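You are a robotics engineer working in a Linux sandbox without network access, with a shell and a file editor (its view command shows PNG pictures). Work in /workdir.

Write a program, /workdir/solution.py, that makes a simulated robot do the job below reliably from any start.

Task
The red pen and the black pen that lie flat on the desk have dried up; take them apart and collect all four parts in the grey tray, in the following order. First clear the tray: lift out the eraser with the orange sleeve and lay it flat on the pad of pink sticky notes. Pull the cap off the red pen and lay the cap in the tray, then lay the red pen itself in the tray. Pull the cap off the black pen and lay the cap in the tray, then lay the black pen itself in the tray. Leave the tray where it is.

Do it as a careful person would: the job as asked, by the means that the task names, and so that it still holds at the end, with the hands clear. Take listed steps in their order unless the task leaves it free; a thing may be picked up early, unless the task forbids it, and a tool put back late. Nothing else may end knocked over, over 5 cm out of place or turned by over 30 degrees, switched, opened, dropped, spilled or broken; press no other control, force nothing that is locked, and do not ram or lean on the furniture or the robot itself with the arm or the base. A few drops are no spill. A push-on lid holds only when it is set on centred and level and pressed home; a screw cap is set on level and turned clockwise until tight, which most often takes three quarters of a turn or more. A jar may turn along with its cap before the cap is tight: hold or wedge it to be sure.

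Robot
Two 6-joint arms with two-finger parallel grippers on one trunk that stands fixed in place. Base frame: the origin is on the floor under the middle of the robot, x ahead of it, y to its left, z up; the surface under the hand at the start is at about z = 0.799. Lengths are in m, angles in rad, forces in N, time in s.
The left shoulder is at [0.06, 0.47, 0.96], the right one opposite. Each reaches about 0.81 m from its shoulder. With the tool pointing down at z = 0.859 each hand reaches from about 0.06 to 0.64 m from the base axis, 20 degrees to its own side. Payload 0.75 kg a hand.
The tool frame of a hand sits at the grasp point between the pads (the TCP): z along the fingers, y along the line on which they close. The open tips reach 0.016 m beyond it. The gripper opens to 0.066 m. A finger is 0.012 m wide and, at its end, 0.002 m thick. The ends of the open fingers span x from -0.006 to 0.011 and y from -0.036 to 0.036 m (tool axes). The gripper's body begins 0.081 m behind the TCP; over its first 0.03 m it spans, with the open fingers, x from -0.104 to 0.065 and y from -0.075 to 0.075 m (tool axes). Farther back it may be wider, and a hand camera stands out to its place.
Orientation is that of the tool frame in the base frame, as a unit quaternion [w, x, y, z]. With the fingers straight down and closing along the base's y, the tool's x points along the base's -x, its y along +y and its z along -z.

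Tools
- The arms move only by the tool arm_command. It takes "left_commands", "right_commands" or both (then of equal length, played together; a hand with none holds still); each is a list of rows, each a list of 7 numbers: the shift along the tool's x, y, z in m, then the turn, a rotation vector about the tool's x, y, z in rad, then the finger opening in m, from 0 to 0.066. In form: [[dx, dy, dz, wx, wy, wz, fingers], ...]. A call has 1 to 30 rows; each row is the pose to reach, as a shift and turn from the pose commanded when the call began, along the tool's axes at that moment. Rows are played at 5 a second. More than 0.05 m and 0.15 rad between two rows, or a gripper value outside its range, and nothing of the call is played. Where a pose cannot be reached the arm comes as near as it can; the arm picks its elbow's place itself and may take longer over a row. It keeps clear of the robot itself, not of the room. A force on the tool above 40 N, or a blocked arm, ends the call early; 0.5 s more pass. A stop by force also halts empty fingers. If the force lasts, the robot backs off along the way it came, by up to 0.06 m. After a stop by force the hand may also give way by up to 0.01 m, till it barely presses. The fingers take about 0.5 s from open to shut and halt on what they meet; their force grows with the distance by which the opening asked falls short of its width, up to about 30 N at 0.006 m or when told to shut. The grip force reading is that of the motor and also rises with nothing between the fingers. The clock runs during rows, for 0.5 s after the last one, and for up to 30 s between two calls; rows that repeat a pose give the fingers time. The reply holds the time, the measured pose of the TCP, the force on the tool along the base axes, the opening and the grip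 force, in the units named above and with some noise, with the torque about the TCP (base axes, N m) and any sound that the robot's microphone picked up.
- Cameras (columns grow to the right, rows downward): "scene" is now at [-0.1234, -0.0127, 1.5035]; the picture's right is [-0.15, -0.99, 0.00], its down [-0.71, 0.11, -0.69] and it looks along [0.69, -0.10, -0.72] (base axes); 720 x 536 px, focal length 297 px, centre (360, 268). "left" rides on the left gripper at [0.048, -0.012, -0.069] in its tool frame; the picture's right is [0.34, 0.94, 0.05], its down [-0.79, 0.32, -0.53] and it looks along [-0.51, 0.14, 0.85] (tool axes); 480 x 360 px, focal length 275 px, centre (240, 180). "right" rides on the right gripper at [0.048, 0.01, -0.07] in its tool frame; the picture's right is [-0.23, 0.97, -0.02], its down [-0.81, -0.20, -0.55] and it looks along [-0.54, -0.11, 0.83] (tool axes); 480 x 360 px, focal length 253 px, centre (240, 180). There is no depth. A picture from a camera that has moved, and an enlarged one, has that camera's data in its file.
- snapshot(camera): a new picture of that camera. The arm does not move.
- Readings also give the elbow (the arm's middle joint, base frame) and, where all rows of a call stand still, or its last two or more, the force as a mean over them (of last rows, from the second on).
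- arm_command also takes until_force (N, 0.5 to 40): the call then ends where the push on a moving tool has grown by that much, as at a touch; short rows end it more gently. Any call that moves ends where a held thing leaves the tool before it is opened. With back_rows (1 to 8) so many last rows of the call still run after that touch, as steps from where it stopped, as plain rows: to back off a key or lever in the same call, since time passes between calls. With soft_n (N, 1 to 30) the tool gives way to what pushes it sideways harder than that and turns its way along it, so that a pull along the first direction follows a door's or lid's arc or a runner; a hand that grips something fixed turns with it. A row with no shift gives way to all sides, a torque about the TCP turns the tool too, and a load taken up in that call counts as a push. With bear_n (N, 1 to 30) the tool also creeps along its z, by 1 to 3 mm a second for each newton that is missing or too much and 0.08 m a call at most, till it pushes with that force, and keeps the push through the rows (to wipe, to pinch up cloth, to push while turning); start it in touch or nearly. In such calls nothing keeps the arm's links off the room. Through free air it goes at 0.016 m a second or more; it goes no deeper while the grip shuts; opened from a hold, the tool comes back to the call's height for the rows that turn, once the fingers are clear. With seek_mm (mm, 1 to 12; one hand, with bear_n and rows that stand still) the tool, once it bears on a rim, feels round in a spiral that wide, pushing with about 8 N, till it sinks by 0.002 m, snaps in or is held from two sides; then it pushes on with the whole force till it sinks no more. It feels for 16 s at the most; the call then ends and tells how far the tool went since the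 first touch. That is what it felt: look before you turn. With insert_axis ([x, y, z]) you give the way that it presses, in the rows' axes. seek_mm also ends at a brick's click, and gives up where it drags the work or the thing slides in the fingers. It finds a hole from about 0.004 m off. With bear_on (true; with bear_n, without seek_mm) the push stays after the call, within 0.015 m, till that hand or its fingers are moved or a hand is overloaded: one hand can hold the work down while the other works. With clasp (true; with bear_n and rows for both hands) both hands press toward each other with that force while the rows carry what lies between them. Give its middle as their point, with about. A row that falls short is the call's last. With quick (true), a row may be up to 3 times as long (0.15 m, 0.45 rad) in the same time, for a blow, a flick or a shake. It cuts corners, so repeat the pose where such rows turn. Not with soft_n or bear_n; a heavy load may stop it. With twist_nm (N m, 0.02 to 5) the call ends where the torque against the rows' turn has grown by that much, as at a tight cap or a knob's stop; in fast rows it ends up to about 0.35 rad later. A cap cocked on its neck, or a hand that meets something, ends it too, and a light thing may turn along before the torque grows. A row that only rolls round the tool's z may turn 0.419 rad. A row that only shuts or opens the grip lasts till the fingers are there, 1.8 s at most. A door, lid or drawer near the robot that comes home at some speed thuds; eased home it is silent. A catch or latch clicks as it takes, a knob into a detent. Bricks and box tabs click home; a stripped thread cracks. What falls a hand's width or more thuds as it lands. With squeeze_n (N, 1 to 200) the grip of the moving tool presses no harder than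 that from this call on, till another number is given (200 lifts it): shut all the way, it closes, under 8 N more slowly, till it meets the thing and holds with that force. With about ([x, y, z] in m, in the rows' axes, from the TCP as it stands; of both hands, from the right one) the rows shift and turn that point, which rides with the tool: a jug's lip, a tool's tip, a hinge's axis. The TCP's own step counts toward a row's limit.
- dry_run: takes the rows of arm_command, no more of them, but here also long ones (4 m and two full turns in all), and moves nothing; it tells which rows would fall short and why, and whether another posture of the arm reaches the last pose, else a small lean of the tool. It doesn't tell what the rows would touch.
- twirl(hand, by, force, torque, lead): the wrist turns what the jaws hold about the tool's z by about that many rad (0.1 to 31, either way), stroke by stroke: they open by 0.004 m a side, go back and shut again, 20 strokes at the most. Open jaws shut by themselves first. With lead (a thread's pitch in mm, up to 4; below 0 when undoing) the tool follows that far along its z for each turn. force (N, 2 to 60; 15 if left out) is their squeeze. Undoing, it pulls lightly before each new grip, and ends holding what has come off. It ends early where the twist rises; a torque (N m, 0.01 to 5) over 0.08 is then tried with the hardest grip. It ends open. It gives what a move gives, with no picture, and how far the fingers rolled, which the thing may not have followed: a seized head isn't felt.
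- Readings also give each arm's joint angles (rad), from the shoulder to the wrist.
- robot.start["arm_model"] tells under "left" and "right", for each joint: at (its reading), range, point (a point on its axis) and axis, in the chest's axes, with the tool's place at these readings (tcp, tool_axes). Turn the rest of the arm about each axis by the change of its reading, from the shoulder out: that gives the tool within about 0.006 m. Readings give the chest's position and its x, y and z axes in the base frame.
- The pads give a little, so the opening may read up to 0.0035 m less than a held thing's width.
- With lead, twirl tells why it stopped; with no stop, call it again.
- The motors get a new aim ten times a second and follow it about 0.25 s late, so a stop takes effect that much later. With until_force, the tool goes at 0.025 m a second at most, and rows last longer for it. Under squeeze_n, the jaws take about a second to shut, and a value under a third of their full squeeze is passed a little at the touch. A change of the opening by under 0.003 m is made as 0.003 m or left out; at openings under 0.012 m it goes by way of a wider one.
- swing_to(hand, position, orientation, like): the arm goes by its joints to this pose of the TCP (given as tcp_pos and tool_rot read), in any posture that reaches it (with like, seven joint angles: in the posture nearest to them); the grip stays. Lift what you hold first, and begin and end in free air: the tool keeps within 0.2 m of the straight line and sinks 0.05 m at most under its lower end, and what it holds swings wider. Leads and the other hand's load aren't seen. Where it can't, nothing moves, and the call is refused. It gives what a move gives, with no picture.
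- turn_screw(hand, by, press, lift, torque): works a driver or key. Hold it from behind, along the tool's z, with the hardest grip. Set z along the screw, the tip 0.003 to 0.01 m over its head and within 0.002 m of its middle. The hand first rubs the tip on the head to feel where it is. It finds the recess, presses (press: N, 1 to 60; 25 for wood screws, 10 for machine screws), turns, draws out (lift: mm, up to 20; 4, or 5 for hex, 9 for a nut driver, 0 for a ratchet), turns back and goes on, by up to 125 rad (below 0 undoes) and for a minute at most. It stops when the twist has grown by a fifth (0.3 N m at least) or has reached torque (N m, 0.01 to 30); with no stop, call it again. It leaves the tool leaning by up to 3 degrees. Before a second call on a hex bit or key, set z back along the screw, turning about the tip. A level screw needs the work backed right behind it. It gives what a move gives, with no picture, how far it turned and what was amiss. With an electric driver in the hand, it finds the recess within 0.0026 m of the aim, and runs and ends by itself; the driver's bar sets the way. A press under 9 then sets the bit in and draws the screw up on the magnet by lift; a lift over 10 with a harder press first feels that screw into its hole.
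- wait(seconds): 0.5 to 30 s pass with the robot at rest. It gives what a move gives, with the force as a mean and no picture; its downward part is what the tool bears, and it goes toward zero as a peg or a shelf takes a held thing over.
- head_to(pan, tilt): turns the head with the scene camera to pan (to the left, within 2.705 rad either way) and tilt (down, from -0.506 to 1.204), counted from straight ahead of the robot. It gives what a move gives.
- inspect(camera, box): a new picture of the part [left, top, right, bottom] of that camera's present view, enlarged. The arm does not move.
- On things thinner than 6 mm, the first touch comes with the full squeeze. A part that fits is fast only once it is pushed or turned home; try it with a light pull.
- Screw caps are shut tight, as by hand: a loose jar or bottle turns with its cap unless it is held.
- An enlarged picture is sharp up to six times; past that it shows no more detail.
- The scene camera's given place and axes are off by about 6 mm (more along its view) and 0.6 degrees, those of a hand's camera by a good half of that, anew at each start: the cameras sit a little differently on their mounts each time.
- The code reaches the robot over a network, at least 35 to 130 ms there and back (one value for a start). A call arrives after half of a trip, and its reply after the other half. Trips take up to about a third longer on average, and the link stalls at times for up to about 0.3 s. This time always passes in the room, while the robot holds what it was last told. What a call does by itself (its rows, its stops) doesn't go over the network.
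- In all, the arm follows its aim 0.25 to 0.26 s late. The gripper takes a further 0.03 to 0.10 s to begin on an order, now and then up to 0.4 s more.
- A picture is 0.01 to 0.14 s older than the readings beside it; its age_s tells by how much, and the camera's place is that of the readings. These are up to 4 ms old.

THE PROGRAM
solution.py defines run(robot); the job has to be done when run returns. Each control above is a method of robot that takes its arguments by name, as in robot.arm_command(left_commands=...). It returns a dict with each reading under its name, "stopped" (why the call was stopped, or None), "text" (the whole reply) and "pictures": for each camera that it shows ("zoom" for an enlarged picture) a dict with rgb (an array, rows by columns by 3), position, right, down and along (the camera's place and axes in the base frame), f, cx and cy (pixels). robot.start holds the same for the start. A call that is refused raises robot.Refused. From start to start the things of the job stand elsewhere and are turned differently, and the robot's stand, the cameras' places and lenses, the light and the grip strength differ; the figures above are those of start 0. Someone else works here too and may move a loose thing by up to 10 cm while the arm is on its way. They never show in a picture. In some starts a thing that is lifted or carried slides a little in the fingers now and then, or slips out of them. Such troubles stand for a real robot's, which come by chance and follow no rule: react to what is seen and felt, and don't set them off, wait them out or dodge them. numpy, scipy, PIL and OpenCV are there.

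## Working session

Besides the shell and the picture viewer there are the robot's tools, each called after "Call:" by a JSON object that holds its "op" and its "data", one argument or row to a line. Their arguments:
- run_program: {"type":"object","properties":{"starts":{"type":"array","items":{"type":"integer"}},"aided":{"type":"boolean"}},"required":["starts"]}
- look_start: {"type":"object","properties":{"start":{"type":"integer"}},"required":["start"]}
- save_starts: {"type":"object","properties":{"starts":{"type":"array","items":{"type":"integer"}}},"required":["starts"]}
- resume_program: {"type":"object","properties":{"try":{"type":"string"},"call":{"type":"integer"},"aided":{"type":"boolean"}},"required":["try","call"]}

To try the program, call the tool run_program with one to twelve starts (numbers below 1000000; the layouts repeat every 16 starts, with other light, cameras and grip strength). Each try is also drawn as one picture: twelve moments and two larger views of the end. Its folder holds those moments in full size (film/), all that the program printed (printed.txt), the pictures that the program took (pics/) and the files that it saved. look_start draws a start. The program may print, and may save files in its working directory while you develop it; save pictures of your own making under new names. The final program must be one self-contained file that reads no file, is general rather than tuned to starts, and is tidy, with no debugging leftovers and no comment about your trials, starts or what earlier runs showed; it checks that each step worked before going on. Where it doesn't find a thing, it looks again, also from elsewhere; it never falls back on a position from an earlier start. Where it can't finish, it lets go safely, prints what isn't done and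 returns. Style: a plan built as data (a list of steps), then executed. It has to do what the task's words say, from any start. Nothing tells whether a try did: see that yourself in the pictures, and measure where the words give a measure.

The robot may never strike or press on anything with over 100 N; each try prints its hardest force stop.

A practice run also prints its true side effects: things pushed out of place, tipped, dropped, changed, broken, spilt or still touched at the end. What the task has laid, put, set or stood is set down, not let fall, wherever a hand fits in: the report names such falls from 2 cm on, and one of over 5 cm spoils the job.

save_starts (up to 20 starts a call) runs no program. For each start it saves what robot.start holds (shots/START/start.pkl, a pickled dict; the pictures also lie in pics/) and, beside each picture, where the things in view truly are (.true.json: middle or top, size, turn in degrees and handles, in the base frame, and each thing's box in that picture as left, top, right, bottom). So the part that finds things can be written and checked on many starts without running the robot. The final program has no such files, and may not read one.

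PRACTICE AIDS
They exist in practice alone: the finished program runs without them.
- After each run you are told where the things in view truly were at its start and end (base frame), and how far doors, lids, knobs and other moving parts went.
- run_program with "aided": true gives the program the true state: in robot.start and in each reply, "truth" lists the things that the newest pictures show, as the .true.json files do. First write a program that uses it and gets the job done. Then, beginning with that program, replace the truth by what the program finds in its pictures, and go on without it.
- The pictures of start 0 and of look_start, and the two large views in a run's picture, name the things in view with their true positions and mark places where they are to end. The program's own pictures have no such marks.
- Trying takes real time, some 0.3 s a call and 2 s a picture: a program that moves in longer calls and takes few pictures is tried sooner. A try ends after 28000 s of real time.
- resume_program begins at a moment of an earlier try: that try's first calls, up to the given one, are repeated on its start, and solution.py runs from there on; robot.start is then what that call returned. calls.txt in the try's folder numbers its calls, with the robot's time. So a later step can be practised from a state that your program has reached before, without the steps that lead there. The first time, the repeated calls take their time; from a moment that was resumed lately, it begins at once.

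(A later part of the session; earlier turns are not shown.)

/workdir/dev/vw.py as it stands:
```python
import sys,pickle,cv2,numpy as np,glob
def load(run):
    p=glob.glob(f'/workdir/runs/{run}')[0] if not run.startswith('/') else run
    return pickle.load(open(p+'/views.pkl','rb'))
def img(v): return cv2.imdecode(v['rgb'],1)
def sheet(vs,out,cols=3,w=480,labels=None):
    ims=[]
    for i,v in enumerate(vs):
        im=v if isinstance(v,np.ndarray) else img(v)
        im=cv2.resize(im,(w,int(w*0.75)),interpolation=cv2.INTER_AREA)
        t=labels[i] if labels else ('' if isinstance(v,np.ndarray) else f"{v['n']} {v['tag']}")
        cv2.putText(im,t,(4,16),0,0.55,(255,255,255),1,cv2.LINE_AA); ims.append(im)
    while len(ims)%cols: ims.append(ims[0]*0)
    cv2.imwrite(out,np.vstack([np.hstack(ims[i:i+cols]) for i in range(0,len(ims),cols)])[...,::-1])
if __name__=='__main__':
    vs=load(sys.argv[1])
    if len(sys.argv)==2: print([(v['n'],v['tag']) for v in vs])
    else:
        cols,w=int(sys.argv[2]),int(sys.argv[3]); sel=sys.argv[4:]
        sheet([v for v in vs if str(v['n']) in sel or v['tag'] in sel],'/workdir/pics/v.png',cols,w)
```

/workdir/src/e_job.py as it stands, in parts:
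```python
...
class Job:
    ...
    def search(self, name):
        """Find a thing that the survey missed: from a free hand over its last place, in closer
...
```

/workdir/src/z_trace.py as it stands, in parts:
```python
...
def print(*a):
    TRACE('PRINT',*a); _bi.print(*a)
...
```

Call:
{"op": "run_program", "data": {
  "starts": [1,3,4,6,7,8]
}}

```text
start 1: the program ran to its end; ended at 381 s after 338 calls; force stops 2, the hardest at 42 N; side effects: none; picture: runs/015_start1/film.png
truly, at the start (base frame, m): eraser middle [0.595, -0.019, 0.813], turned 19.0 degrees; pink sticky notes middle [0.422, 0.062, 0.809], turned -59.0 degrees; red pen middle [0.452, -0.08, 0.809], turned -8.0 degrees; grey stamp tray middle [0.595, -0.019, 0.815], turned 19.0 degrees; grey stamp tray top [0.595, -0.019, 0.808], turned 19.0 degrees; black pen middle [0.381, -0.084, 0.809], turned 12.0 degrees; black pen cap middle [0.392, -0.135, 0.81], turned 12.0 degrees; red pen cap middle [0.446, -0.131, 0.81], turned -8.0 degrees; stamped sheet middle [0.618, -0.332, 0.804], its own corners [[0.518, -0.228, 0.806], [0.518, -0.441, 0.804], [0.722, -0.439, 0.807], [0.717, -0.224, 0.804]], 100% lying open
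truly, at the end (base frame, m): eraser middle [0.422, 0.064, 0.819], turned 76.0 degrees; pink sticky notes middle [0.422, 0.062, 0.809], turned -59.0 degrees; red pen middle [0.565, -0.022, 0.812], turned -1.0 degrees; grey stamp tray middle [0.573, -0.018, 0.815], turned 19.0 degrees; grey stamp tray top [0.573, -0.018, 0.808], turned 19.0 degrees; black pen middle [0.589, -0.021, 0.812], turned 180.0 degrees; yellow slip middle [0.539, 0.568, 0.804], its own corners [[0.489, 0.644, 0.807], [0.485, 0.496, 0.804], [0.59, 0.493, 0.807], [0.594, 0.641, 0.804]], 100% lying open; violet ink pad lid middle [0.553, -0.527, 0.816], turned to -0.0 degrees (shut 0.0, open 178.0); violet ink pad middle [0.553, -0.528, 0.809], turned -133.0 degrees; blank white sheet middle [0.574, 0.34, 0.804], its own corners [[0.49, 0.437, 0.807], [0.51, 0.228, 0.808], [0.657, 0.242, 0.804], [0.638, 0.451, 0.804]], 100% lying open; stamped sheet middle [0.618, -0.332, 0.804], its own corners [[0.518, -0.228, 0.806], [0.518, -0.441, 0.804], [0.722, -0.439, 0.807], [0.717, -0.224, 0.804]], 100% lying open
truly, parts that move: violet ink pad lid turns from 0 (shut) to 178 (open) degrees: -0 at the start, -0 to -0 on the way, -0 at the end; red ink pad lid turns from 0 (shut) to 178 (open) degrees: -0 at the start, -0 to -0 on the way, -0 at the end
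Done: the eraser lies on the pad and the four parts lie in the tray.

start 3: the program ran to its end; ended at 1 s after 2 calls; force stops 0; side effects: none; picture: runs/015_start3/film.png
truly, at the start (base frame, m): eraser middle [0.586, 0.0, 0.811], turned -11.0 degrees; pink sticky notes middle [0.489, 0.169, 0.807], turned -178.0 degrees; red pen middle [0.446, -0.061, 0.807], turned 2.0 degrees; grey stamp tray middle [0.586, 0.0, 0.812], turned -11.0 degrees; grey stamp tray top [0.586, 0.0, 0.805], turned -11.0 degrees; black pen middle [0.377, -0.046, 0.807], turned -11.0 degrees; black pen cap middle [0.367, -0.097, 0.808], turned -11.0 degrees; red pen cap middle [0.449, -0.113, 0.808], turned 2.0 degrees
truly, at the end (base frame, m): eraser middle [0.586, 0.0, 0.811], turned -11.0 degrees; pink sticky notes middle [0.489, 0.169, 0.807], turned -178.0 degrees; red pen middle [0.446, -0.061, 0.807], turned 2.0 degrees; grey stamp tray middle [0.586, 0.0, 0.812], turned -11.0 degrees; grey stamp tray top [0.586, 0.0, 0.805], turned -11.0 degrees; black pen middle [0.377, -0.046, 0.807], turned -11.0 degrees; black pen cap middle [0.367, -0.097, 0.808], turned -11.0 degrees; red pen cap middle [0.449, -0.113, 0.808], turned 2.0 degrees
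0.0661 is not a number from 0 to 0.066
Not done: lay the eraser on the pad
Not done: pull the cap off the red pen
Not done: lay the red cap in the tray
Not done: lay the red barrel in the tray
Not done: pull the cap off the black pen
Not done: lay the black cap in the tray
Not done: lay the black barrel in the tray

start 4: the program ran to its end; ended at 429 s after 393 calls; force stops 0; side effects: none; picture: runs/015_start4/film.png
truly, at the start (base frame, m): eraser middle [0.625, -0.109, 0.801], turned -5.0 degrees; pink sticky notes middle [0.478, 0.089, 0.796], turned 19.0 degrees; red pen middle [0.488, -0.166, 0.796], turned -8.0 degrees; grey stamp tray middle [0.625, -0.109, 0.802], turned -5.0 degrees; grey stamp tray top [0.625, -0.109, 0.795], turned -5.0 degrees; black pen middle [0.417, -0.162, 0.796], turned -4.0 degrees; black pen cap middle [0.414, -0.214, 0.798], turned -4.0 degrees; red pen cap middle [0.481, -0.217, 0.798], turned -8.0 degrees; stamped sheet middle [0.592, -0.441, 0.791], its own corners [[0.507, -0.325, 0.793], [0.478, -0.536, 0.791], [0.682, -0.561, 0.795], [0.705, -0.347, 0.791]], 100% lying open; blank white sheet middle [0.638, 0.231, 0.791], its own corners [[0.568, 0.339, 0.794], [0.559, 0.129, 0.795], [0.707, 0.123, 0.791], [0.716, 0.333, 0.791]], 100% lying open; violet ink pad lid middle [0.508, -0.652, 0.803], turned to -0.0 degrees (shut 0.0, open 178.0); violet ink pad middle [0.509, -0.653, 0.796], turned -58.0 degrees; cream stamp middle [0.609, -0.615, 0.81], turned 146.0 degrees; cream stamp cap middle [0.609, -0.615, 0.796], turned 146.0 degrees
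truly, at the end (base frame, m): eraser middle [0.478, 0.087, 0.808], turned 57.0 degrees; pink sticky notes middle [0.478, 0.089, 0.796], turned 19.0 degrees; red pen middle [0.614, -0.108, 0.799], turned -19.0 degrees; grey stamp tray middle [0.618, -0.108, 0.802], turned -4.0 degrees; grey stamp tray top [0.618, -0.108, 0.795], turned -4.0 degrees; black pen middle [0.636, -0.11, 0.799], turned -20.0 degrees; violet ink pad lid middle [0.508, -0.652, 0.803], turned to -0.0 degrees (shut 0.0, open 178.0); violet ink pad middle [0.509, -0.653, 0.796], turned -58.0 degrees; stamped sheet middle [0.592, -0.441, 0.791], its own corners [[0.507, -0.325, 0.793], [0.478, -0.536, 0.791], [0.682, -0.561, 0.795], [0.705, -0.347, 0.791]], 100% lying open; yellow slip middle [0.634, 0.462, 0.791], its own corners [[0.594, 0.543, 0.794], [0.57, 0.397, 0.791], [0.674, 0.381, 0.795], [0.698, 0.527, 0.791]], 100% lying open; cream stamp middle [0.609, -0.615, 0.81], turned 146.0 degrees; cream stamp cap middle [0.609, -0.615, 0.796], turned 146.0 degrees
truly, parts that move: violet ink pad lid turns from 0 (shut) to 178 (open) degrees: -0 at the start, -0 to -0 on the way, -0 at the end; red ink pad lid turns from 0 (shut) to 178 (open) degrees: -0 at the start, -0 to -0 on the way, -0 at the end
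Trying to lay the eraser on the pad: the fingers came down on something beside the eraser
Done: the eraser lies on the pad and the four parts lie in the tray.

start 6: the program ran to its end; ended at 435 s after 395 calls; force stops 1, the hardest at 41 N; side effects: none; picture: runs/015_start6/film.png
truly, at the start (base frame, m): eraser middle [0.605, -0.111, 0.807], turned 3.0 degrees; pink sticky notes middle [0.437, 0.029, 0.802], turned -33.0 degrees; red pen middle [0.473, -0.147, 0.802], turned -17.0 degrees; grey stamp tray middle [0.605, -0.111, 0.808], turned 3.0 degrees; grey stamp tray top [0.605, -0.111, 0.801], turned 3.0 degrees; black pen middle [0.408, -0.147, 0.802], turned -11.0 degrees; black pen cap middle [0.398, -0.198, 0.803], turned -11.0 degrees; red pen cap middle [0.458, -0.197, 0.803], turned -17.0 degrees; stamped sheet middle [0.594, -0.422, 0.797], its own corners [[0.504, -0.309, 0.799], [0.484, -0.521, 0.797], [0.688, -0.538, 0.8], [0.703, -0.324, 0.797]], 100% lying open; blank white sheet middle [0.613, 0.251, 0.797], its own corners [[0.54, 0.356, 0.8], [0.539, 0.146, 0.8], [0.687, 0.146, 0.797], [0.688, 0.356, 0.797]], 100% lying open; violet ink pad lid middle [0.516, -0.65, 0.809], turned to -0.0 degrees (shut 0.0, open 178.0); violet ink pad middle [0.516, -0.651, 0.802], turned -115.0 degrees; cream stamp middle [0.621, -0.612, 0.816], turned 88.0 degrees; red ink pad lid middle [0.773, 0.219, 0.809], turned to -0.0 degrees (shut 0.0, open 178.0); red ink pad middle [0.772, 0.218, 0.802], turned -111.0 degrees
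truly, at the end (base frame, m): eraser middle [0.439, 0.031, 0.813], turned 12.0 degrees; pink sticky notes middle [0.437, 0.029, 0.802], turned -33.0 degrees; red pen middle [0.611, -0.11, 0.805], turned -20.0 degrees; grey stamp tray middle [0.607, -0.111, 0.808], turned 5.0 degrees; grey stamp tray top [0.607, -0.111, 0.801], turned 5.0 degrees; black pen middle [0.595, -0.112, 0.805], turned -21.0 degrees; violet ink pad lid middle [0.516, -0.65, 0.809], turned to -0.0 degrees (shut 0.0, open 178.0); violet ink pad middle [0.516, -0.651, 0.802], turned -115.0 degrees; stamped sheet middle [0.594, -0.422, 0.797], its own corners [[0.504, -0.309, 0.799], [0.484, -0.521, 0.797], [0.688, -0.538, 0.8], [0.703, -0.324, 0.797]], 100% lying open; yellow slip middle [0.601, 0.482, 0.797], its own corners [[0.558, 0.562, 0.8], [0.54, 0.415, 0.797], [0.644, 0.402, 0.8], [0.662, 0.549, 0.797]], 100% lying open; cream stamp middle [0.621, -0.612, 0.816], turned 88.0 degrees; cream stamp cap middle [0.621, -0.612, 0.802], turned 88.0 degrees; blank white sheet middle [0.613, 0.251, 0.797], its own corners [[0.54, 0.356, 0.8], [0.539, 0.146, 0.8], [0.687, 0.146, 0.797], [0.688, 0.356, 0.797]], 100% lying open
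truly, parts that move: violet ink pad lid turns from 0 (shut) to 178 (open) degrees: -0 at the start, -0 to -0 on the way, -0 at the end; red ink pad lid turns from 0 (shut) to 178 (open) degrees: -0 at the start, -0 to -0 on the way, -0 at the end
Trying to lay the red barrel in the tray: the red barrel is no longer where it was
Trying to lay the black barrel in the tray: the fingers did not close on the black barrel
Done: the eraser lies on the pad and the four parts lie in the tray.

start 7: the program ran to its end; ended at 448 s after 388 calls; force stops 0; side effects: none; picture: runs/015_start7/film.png
truly, at the start (base frame, m): eraser middle [0.561, -0.009, 0.8], turned -19.0 degrees; pink sticky notes middle [0.416, 0.202, 0.795], turned -33.0 degrees; red pen middle [0.43, -0.084, 0.796], turned 8.0 degrees; grey stamp tray middle [0.561, -0.009, 0.801], turned -19.0 degrees; grey stamp tray top [0.561, -0.009, 0.794], turned -19.0 degrees; black pen middle [0.368, -0.082, 0.796], turned 11.0 degrees; black pen cap middle [0.379, -0.133, 0.797], turned 11.0 degrees; red pen cap middle [0.438, -0.135, 0.797], turned 8.0 degrees; blank white sheet middle [0.562, 0.34, 0.79], its own corners [[0.485, 0.442, 0.793], [0.492, 0.233, 0.794], [0.64, 0.238, 0.79], [0.632, 0.448, 0.79]], 100% lying open; stamped sheet middle [0.568, -0.333, 0.79], its own corners [[0.474, -0.224, 0.793], [0.462, -0.436, 0.79], [0.666, -0.445, 0.794], [0.674, -0.231, 0.79]], 100% lying open
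truly, at the end (base frame, m): eraser middle [0.419, 0.202, 0.806], turned 11.0 degrees; pink sticky notes middle [0.416, 0.202, 0.795], turned -33.0 degrees; red pen middle [0.568, -0.009, 0.798], turned -40.0 degrees; grey stamp tray middle [0.561, -0.003, 0.801], turned -20.0 degrees; grey stamp tray top [0.561, -0.003, 0.794], turned -20.0 degrees; black pen middle [0.555, -0.001, 0.798], turned -40.0 degrees; violet ink pad lid middle [0.472, -0.525, 0.802], turned to -0.0 degrees (shut 0.0, open 178.0); violet ink pad middle [0.473, -0.526, 0.795], turned -60.0 degrees; yellow slip middle [0.541, 0.571, 0.79], its own corners [[0.495, 0.649, 0.793], [0.483, 0.501, 0.79], [0.587, 0.492, 0.794], [0.6, 0.64, 0.79]], 100% lying open; blank white sheet middle [0.562, 0.34, 0.79], its own corners [[0.485, 0.442, 0.793], [0.492, 0.233, 0.794], [0.64, 0.238, 0.79], [0.632, 0.448, 0.79]], 100% lying open; stamped sheet middle [0.568, -0.333, 0.79], its own corners [[0.474, -0.224, 0.793], [0.462, -0.436, 0.79], [0.666, -0.445, 0.794], [0.674, -0.231, 0.79]], 100% lying open; pink stamp middle [0.605, -0.585, 0.809], turned -69.0 degrees; cream stamp middle [0.627, -0.532, 0.809], turned 144.0 degrees; pink stamp cap middle [0.605, -0.585, 0.795], turned -69.0 degrees; cream stamp cap middle [0.627, -0.532, 0.795], turned 144.0 degrees
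truly, parts that move: violet ink pad lid turns from 0 (shut) to 178 (open) degrees: -0 at the start, -0 to -0 on the way, -0 at the end; red ink pad lid turns from 0 (shut) to 178 (open) degrees: -0 at the start, -0 to -0 on the way, -0 at the end
Trying to lay the red barrel in the tray: the red barrel is no longer where it was
Trying to lay the red barrel in the tray: the red barrel is no longer where it was
Done: the eraser lies on the pad and the four parts lie in the tray.

start 8: the program ran to its end; ended at 393 s after 378 calls; force stops 0; side effects: none; picture: runs/015_start8/film.png
truly, at the start (base frame, m): eraser middle [0.639, 0.077, 0.819], turned -8.0 degrees; pink sticky notes middle [0.401, 0.309, 0.814], turned -117.0 degrees; red pen middle [0.477, 0.008, 0.815], turned 5.0 degrees; grey stamp tray middle [0.639, 0.077, 0.82], turned -8.0 degrees; grey stamp tray top [0.639, 0.077, 0.813], turned -8.0 degrees; black pen middle [0.419, 0.04, 0.815], turned -14.0 degrees; black pen cap middle [0.407, -0.011, 0.816], turned -14.0 degrees; red pen cap middle [0.482, -0.044, 0.816], turned 5.0 degrees; blank white sheet middle [0.653, 0.421, 0.81], its own corners [[0.586, 0.53, 0.812], [0.573, 0.321, 0.813], [0.72, 0.311, 0.81], [0.733, 0.521, 0.81]], 100% lying open; stamped sheet middle [0.593, -0.25, 0.81], its own corners [[0.51, -0.132, 0.812], [0.477, -0.342, 0.81], [0.68, -0.371, 0.813], [0.708, -0.158, 0.81]], 100% lying open; yellow slip middle [0.655, 0.652, 0.81], its own corners [[0.617, 0.734, 0.812], [0.589, 0.589, 0.81], [0.692, 0.57, 0.813], [0.72, 0.715, 0.81]], 100% lying open; red ink pad lid middle [0.797, 0.372, 0.821], turned to -0.0 degrees (shut 0.0, open 178.0); red ink pad middle [0.797, 0.371, 0.814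], turned -113.0 degrees; violet ink pad lid middle [0.49, -0.444, 0.821], turned to -0.0 degrees (shut 0.0, open 178.0); violet ink pad middle [0.49, -0.445, 0.814], turned -118.0 degrees
truly, at the end (base frame, m): eraser middle [0.406, 0.308, 0.825], turned 17.0 degrees; pink sticky notes middle [0.401, 0.309, 0.814], turned -117.0 degrees; red pen middle [0.645, 0.083, 0.817], turned 16.0 degrees; grey stamp tray middle [0.639, 0.077, 0.82], turned -8.0 degrees; grey stamp tray top [0.639, 0.077, 0.813], turned -8.0 degrees; black pen middle [0.633, 0.081, 0.817], turned 17.0 degrees; violet ink pad lid middle [0.49, -0.444, 0.821], turned to -0.0 degrees (shut 0.0, open 178.0); violet ink pad middle [0.49, -0.445, 0.814], turned -118.0 degrees; cream stamp middle [0.578, -0.448, 0.828], turned 77.0 degrees; teal stamp middle [0.591, -0.519, 0.828], turned 42.0 degrees; teal stamp cap middle [0.591, -0.519, 0.815], turned 42.0 degrees; stamped sheet middle [0.593, -0.25, 0.81], its own corners [[0.51, -0.132, 0.812], [0.477, -0.342, 0.81], [0.68, -0.371, 0.813], [0.708, -0.158, 0.81]], 100% lying open; blank white sheet middle [0.653, 0.421, 0.81], its own corners [[0.586, 0.53, 0.812], [0.573, 0.321, 0.813], [0.72, 0.311, 0.81], [0.733, 0.521, 0.81]], 100% lying open
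truly, parts that move: red ink pad lid turns from 0 (shut) to 178 (open) degrees: -0 at the start, -0 to -0 on the way, -0 at the end; violet ink pad lid turns from 0 (shut) to 178 (open) degrees: -0 at the start, -0 to -0 on the way, -0 at the end
Done: the eraser lies on the pad and the four parts lie in the tray.
```

```bash
cd /workdir && cat > dev/rep.py <<'EOF'
import sys,re,glob,numpy as np
for d in sorted(sum([glob.glob('/workdir/runs/'+a+'*') for a in sys.argv[1:]],[])):
    L=open(d+'/trace.txt').read().splitlines(); print('==',d.split('/')[-1]); last=None; pulls=[]; downs=[]; al=[]; grips=[]
    for i,l in enumerate(L):
        n=l.split(']')[0][1:]
        if 'spot tray (' in l:
            v=np.array([float(x) for x in re.findall(r'-?[\d.]+',l.split('array')[1])])
            if v[-1]>0.6:
                if last is not None and np.linalg.norm(v[:2]-last)>2.5: print('  tray moved',n,(v[:2]-last).round())
                last=v[:2]
        elif 'PRINT' in l or 'HIDDEN' in l or 'align failed' in l or ('NOTE' in l and 'pop' not in l): print('  ',l.replace('(the readings are from after the stop); the commanded pose is now the measured one','')[:150])
        elif 'pop' in l:
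            p=[x for x in L[max(i-2,0):i] if '] pull ' in x]
            pulls.append(re.findall(r'\[[^\]]*\]',p[-1])[-1]+' slid '+p[-1].split()[2] if p else '-')
        elif 'set down' in l: downs.append(round(float(re.search(r'set down [a-z ]+ (-?[\d.]+)',l)[1])))
        elif '] align ' in l: al.append(float(l.split()[2]))
        elif 'grasped' in l: grips.append(l.split(') ')[1].split()[1])
    print('   grip',grips[:1],'pulls',pulls,'downs',downs,'align min',min(al) if al else None)
EOF
python3 dev/rep.py 015
```

```text
== 015_start1
  tray moved 300 [-4.  0.]
   [317] NOTE arm_command stopped in row 1 (right hand): the force on the tool passed its limit at 42 N  []
   [333] NOTE arm_command stopped in row 2 (right hand): the force on the tool passed its limit at 40 N  []
  tray moved 337 [-18.   0.]
   [338] PRINT Done: the eraser lies on the pad and the four parts lie in the tray.
   grip ['19.8'] pulls ['[9.5, 36.0, -7.9] slid 0.277', '[8.3, 24.7, -7.5] slid -0.288'] downs [0, 0, 0, 2, 2, 0] align min 0.52
== 015_start3
   [1] PRINT 0.0661 is not a number from 0 to 0.066
   [1] PRINT Not done: lay the eraser on the pad
   [1] PRINT Not done: pull the cap off the red pen
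   [1] PRINT Not done: lay the red cap in the tray
   [1] PRINT Not done: lay the red barrel in the tray
   [1] PRINT Not done: pull the cap off the black pen
   [1] PRINT Not done: lay the black cap in the tray
   [1] PRINT Not done: lay the black barrel in the tray
   grip [] pulls [] downs [] align min None
== 015_start4
   [44] PRINT Trying to lay the eraser on the pad: the fingers came down on something beside the eraser
   [57] align failed
  tray moved 392 [-7.  3.]
   [393] PRINT Done: the eraser lies on the pad and the four parts lie in the tray.
   grip ['23.8'] pulls ['[12.3, -29.7, -9.2] slid 1.148', '[11.3, 32.5, -9.3] slid 0.393'] downs [0, 0, 0, 0, 0, 0, -1] align min 0.32
== 015_start6
   [186] PRINT Trying to lay the red barrel in the tray: the red barrel is no longer where it was
   [352] NOTE arm_command stopped in row 1 (right hand): the force on the tool passed its limit at 41 N  []
   [353] PRINT Trying to lay the black barrel in the tray: the fingers did not close on the black barrel
  tray moved 394 [ 3. -1.]
   [395] PRINT Done: the eraser lies on the pad and the four parts lie in the tray.
   grip ['33.0'] pulls ['[8.9, -22.2, -6.9] slid -0.219', '[9.7, 22.7, -9.1] slid 0.172'] downs [-1, 1, 0, -1, 0, 0, -1] align min 0.51
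== 015_start7
   [38] align failed
   [154] PRINT Trying to lay the red barrel in the tray: the red barrel is no longer where it was
   [202] PRINT Trying to lay the red barrel in the tray: the red barrel is no longer where it was
  tray moved 352 [-3.  6.]
   [388] PRINT Done: the eraser lies on the pad and the four parts lie in the tray.
   grip ['30.1'] pulls ['[9.9, 23.9, -7.3] slid -0.401', '[7.7, 27.3, -6.0] slid -0.288'] downs [1, 0, 3, 0, -2, 0, -1] align min 0.66
== 015_start8
   [36] align failed
   [378] PRINT Done: the eraser lies on the pad and the four parts lie in the tray.
   grip ['20.9'] pulls ['[17.4, -24.7, -6.7] slid 0.361', '[10.4, -26.0, -6.7] slid 0.74'] downs [1, -1, -3, 0, -2, 3, -1] align min 0.39
```

```bash
cd /workdir && t(){ awk -F'[][]' -v a=$2 -v b=$3 '$2>=a && $2<=b' runs/$1/trace.txt | grep -v "spot\|overhang" | cut -c1-175; echo; }; declare -f t > dev/t.sh; t 015_start1 316 335; t 015_start4 35 44; t 015_start6 340 353; t 015_start4 378 390
```

```text
[316]   move right [398.4 -92.8 798.1] [102.9  -0.6  32.4] err [0.3 0.1 1.9] [ 0.1 -0.   0.2] [-1.2, -2.2, 12.7] 0.027
[317] NOTE arm_command stopped in row 1 (right hand): the force on the tool passed its limit at 42 N (the readings are from after the stop); the commanded pose is now the meas
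[317] grasped Hold(name='black barrel', along=0.0, skew=3.141592653589793, lean=0.5585053606381855, width=0.00812412361534189) 0.007 19.8 0.141 [-0.3  3.   0.1]
[319]   move right [396.4 -92.1 841.9] [102.7   0.1  32.9] err [1.6 1.1 3.8] [ 0.3 -0.7 -0.2] [-1.7, -2.1, -9.4] 0.007
[320]   move right [604.1 -36.5 841.9] [ 89.2 -18.   32. ] err [-1.5  2.5 -5.4] [0.3 0.4 0.2] [-28.5, -21.1, -0.1] 0.007
[321] align 0.84 [-0.7  0.7  0.1] [ 1.1 -3.8 -1. ]
[321] still there? tray 1.079 0.438
[322]   move right [604.2 -26.5 833.7] [ 89.2 -18.   32. ] err [-0.4 -1.4  0. ] [-0.1  0.1 -0. ] [-27.5, -21.6, 1.6] 0.007
[323]   move right [603.8 -28.  829.7] [ 89.1 -17.9  32. ] err [0.8 0.1 1.2] [-0.  -0.2  0. ] [3.2, 1.9, 4.8] 0.007
[324]   move right [604.7 -27.9 826.9] [ 89. -18.  32.] err [-0.8 -0.9 -3.3] [ 0.1  0.5 -0.4] [-10.6, -8.3, 4.5] 0.007
[325]   move right [603.9 -28.8 819.7] [ 89.1 -17.6  31.6] err [1.  0.8 3.1] [-0.  -0.3  0.2] [1.0, 1.5, 4.5] 0.007
[326]   move right [604.8 -28.  818.8] [ 89.1 -17.9  31.8] err [ 0.2  0.1 -0.6] [0. 0. 0.] [-2.5, -2.9, 4.8] 0.007
[327]   move right [605.  -27.9 814.2] [ 89.1 -17.9  31.8] err [0.4 0.1 1.1] [-0.1 -0.1  0.1] [3.4, 1.2, 5.1] 0.007
[328]   move right [605.5 -27.8 811.3] [ 89.  -18.   31.9] err [0.  0.5 0.4] [-0.  -0.1  0.1] [7.1, 5.0, 5.6] 0.007
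[329]   move right [605.5 -27.3 808.7] [ 89. -18.  32.] err [ 0.1 -0.2  0.2] [0. 0. 0.] [6.9, 4.6, 4.9] 0.007
[329] set down black barrel 0.24 [604.2 -26.5 803.9] -90.792
[332]   move right [605.3 -27.9 841.9] [ 89. -18.  32.] err [ -1.7   1.  -12.7] [ 0.2  0.6 -0.6] [-2.8, -3.2, -8.6] 0.014
[333] NOTE arm_command stopped in row 2 (right hand): the force on the tool passed its limit at 40 N (the readings are from after the stop); the commanded pose is now the meas
[333]   move right [605.3 -27.9 841.9] [ 89. -18.  32.] err [-0.5 -0.2 -1.6] [ 0.1 -0.  -0.4] [-2.5, -2.9, 0.9] 0.014
[334]   move right [604.8 -28.1 874.9] [ 89.1 -18.1  31.7] err [-0.8  1.2 -0.9] [ 0.  -0.1  0.3] [-2.0, -2.0, -8.1] 0.014
[335]   move right [ 280.  -470.   989.9] [40.1  0.   0. ] err [ 2.3  3.  25.7] [-0.2  0.6  2.7] [12.4, 2.5, 4.9] 0.014

[35]   move right [501.1 -49.8 864.8] [90.1 -0.1 31.5] err [-0.3 -0.6 -1.5] [-0.4  0.4 -0.2] [0.7, 0.2, -9.2] 0.04
[36]   move right [ 606.4 -111.1  864.8] [-4.9  0.  37. ] err [-0.3  2.4  7.4] [0.1 0.7 0.4] [-21.3, -20.9, -0.2] 0.04
[37]   move right [ 606.4 -111.1  828.8] [-4.9  0.  37. ] err [-1.1  0.3  1.5] [-0.1 -0.1  0.1] [4.6, 6.3, 5.3] 0.04
[38] align 0.53 [2.7 3.8 3. ] [-9.4 -4.2 -3.5]
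[38] still there? eraser 1.085 0.922
[39]   move right [ 626.4 -112.8  810.8] [-4.9  0.  37. ] err [ 0.3  0.5 -2.1] [ 0.1  0.1 -0.2] [-25.5, -23.4, 2.5] 0.04
[40] still there? eraser 0.84 0.873
[41]   move right [ 626.7 -112.3  804.7] [-4.8  0.1 36.8] err [ 0.9 -0.6  1.3] [-0.   0.2  0.4] [7.8, 7.8, 4.0] 0.04
[42]   move right [ 627.6 -112.9  802. ] [-4.8  0.3 37.2] err [-0.3 -0.9  0.2] [ 0.  -0.3 -0.2] [-14.9, -13.5, 5.4] 0.04
[43]   move right [ 627.3 -113.8  798.2] [-4.8  0.  36.9] err [0.9 0.3 3.9] [0.1 0.1 0.4] [5.7, 7.9, 6.4] 0.04
[44]   move right [ 628.2 -113.4  798.1] [-4.7  0.2 37.3] err [0.8 0.4 3.8] [-0.   0.2  0.4] [1.5, 3.7, 8.5] 0.04
[44] PRINT Trying to lay the eraser on the pad: the fingers came down on something beside the eraser

[340]   move right [ 352.4 -157.7  873.3] [91.5  0.  32. ] err [ -8.5  -4.7 -11.6] [-0.2  0.7 -1.4] [-11.4, -8.6, 1.0] 0.026
[341]   move right [ 352.4 -157.7  873.3] [91.5  0.  32. ] err [-0.2  1.3 -2.5] [ 0.  -0.2 -0. ] [-2.5, 0.0, -9.4] 0.026
[342]   move right [ 352.4 -157.7  833.3] [91.5  0.  32. ] err [-0.9 -0.1  5.1] [ 0.5 -0.2  0.4] [2.9, 2.9, 5.7] 0.026
[343] align 0.56 [ 0.3 -0.3  0.2] [1.7 3.8 2.6]
[343] still there? black barrel 0.565 0.746
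[344]   move right [ 351.9 -137.7  815.3] [91.5  0.  32. ] err [-0.5 -1.7 -1.9] [-0.   0.5  0. ] [-10.5, -9.8, 4.4] 0.026
[345] still there? black barrel 0.377 0.781
[346]   move right [ 351.5 -139.4  809.3] [91.4  0.5 32. ] err [1.4 1.4 0.9] [-0.3 -0.3  0.1] [-2.2, -5.1, 4.4] 0.026
[347]   move right [ 352.9 -138.   806.2] [91.2  0.2 32.1] err [0.9 0.6 0.5] [-0.1 -0.2 -0.1] [3.4, 1.9, 6.6] 0.026
[348]   move right [ 353.8 -137.4  802.7] [91.  -0.  32.1] err [-0.7 -0.5  0.7] [-0.1  0.  -0.2] [4.5, 1.2, 6.7] 0.026
[349]   move right [ 353.1 -137.9  799.4] [90.9 -0.  31.9] err [-0.9 -0.2 -0.4] [ 0.1  0.2 -0.1] [2.1, -0.5, 7.5] 0.026
[350]   move right [ 352.2 -138.1  797. ] [91.1  0.2 31.8] err [0.5 0.5 1.7] [ 0.2 -0.3  0.3] [3.0, -1.3, 9.3] 0.027
[351]   move right [ 352.7 -137.6  796.7] [91.3 -0.1 32.1] err [ 0.3 -0.2  1.6] [ 0.1 -0.   0. ] [-0.8, -4.9, 14.3] 0.027
[352] NOTE arm_command stopped in row 1 (right hand): the force on the tool passed its limit at 41 N (the readings are from after the stop); the commanded pose is now the meas
[352] grasped Hold(name='black barrel', along=0.0, skew=3.141592653589793, lean=0.5585053606381855, width=0.00841144456206418) 0.018 0.0 0.056 [-2.2  0.6  0.1]
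[353] PRINT Trying to lay the black barrel in the tray: the fingers did not close on the black barrel

[378]   move right [ 649.2 -117.5  817.8] [71.2 -8.7 31.8] err [1.5 0.2 2.5] [-0.3 -0.4  0. ] [5.1, 2.5, 4.9] 0.006
[379]   move right [ 650.7 -117.3  816.3] [70.9 -9.1 31.8] err [-0.7 -0.3 -2. ] [ 0.   0.2 -0.3] [2.1, 0.8, 4.4] 0.006
[380]   move right [ 650.  -117.6  810.3] [70.9 -8.9 31.5] err [0.5 0.2 0.4] [-0.1 -0.   0.1] [7.2, 4.0, 5.3] 0.006
[381]   move right [ 650.5 -117.4  806.7] [70.8 -8.9 31.6] err [-0.1 -0.  -0.1] [ 0.1  0.  -0.1] [4.5, 1.9, 5.4] 0.006
[382]   move right [ 650.4 -117.4  802.6] [70.9 -8.9 31.5] err [0.5 0.1 0.4] [-0.1 -0.   0.1] [7.0, 2.0, 5.4] 0.006
[383]   move right [ 650.9 -117.3  799. ] [70.8 -8.9 31.6] err [-0.2  0.3 -0.2] [0.1 0.1 0. ] [6.6, 3.7, 6.2] 0.006
[384]   move right [ 650.7 -117.   797.5] [70.9 -8.9 31.7] err [-1.1 -0.3 -1.2] [-0.1  0.1 -0.1] [-8.2, -5.7, 5.3] 0.006
[384] set down black barrel -1.177 [ 650.2 -116.2  793.8] -108.946
[387]   move right [ 650.7 -117.1  831.8] [70.8 -9.  31.7] err [ -0.   -0.2 -11. ] [ 0.1  0.6 -0.7] [-2.9, -1.6, -8.6] 0.014
[388]   move right [ 650.7 -117.1  831.8] [70.8 -9.  31.7] err [-0.9 -0.7  2.4] [-0.2  0.  -0.1] [32.3, 17.3, -2.4] 0.014
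[389]   move right [ 649.8 -117.8  864.8] [70.6 -9.  31.6] err [ 0.5  1.4 -1.4] [ 0.5 -0.1  0.1] [5.1, 2.6, -8.0] 0.014
[390]   move right [ 280.  -470.   979.8] [40.1  0.   0. ] err [ 0.8  5.4 21.5] [-0.1  0.4  2.9] [11.3, 3.2, 4.0] 0.014
```

```bash
cd /workdir && python3 - <<'EOF'
import sys; sys.path.insert(0,'dev')
from vw import *
a=load('015_start1'); b=load('015_start4')
pick=lambda vs,ns:[next(v for v in vs if v['n']==n) for n in ns]
print([(v['n'],v['tag']) for v in b if v['n']>345])
sheet(pick(a,[300,321,330,337])+[v for v in b if v['n']>370 and v['tag'] in('right','down')]+pick(b,[392,40]),'pics/v.png',4,440)
EOF
```

```text
[(349, 'down'), (355, 'zoom'), (356, 'zoom'), (357, 'zoom'), (358, 'zoom'), (362, 'right'), (362, 'check'), (364, 'check'), (372, 'held'), (376, 'right'), (376, 'check'), (385, 'down'), (391, 'zoom'), (392, 'zoom'), (393, 'zoom')]
```

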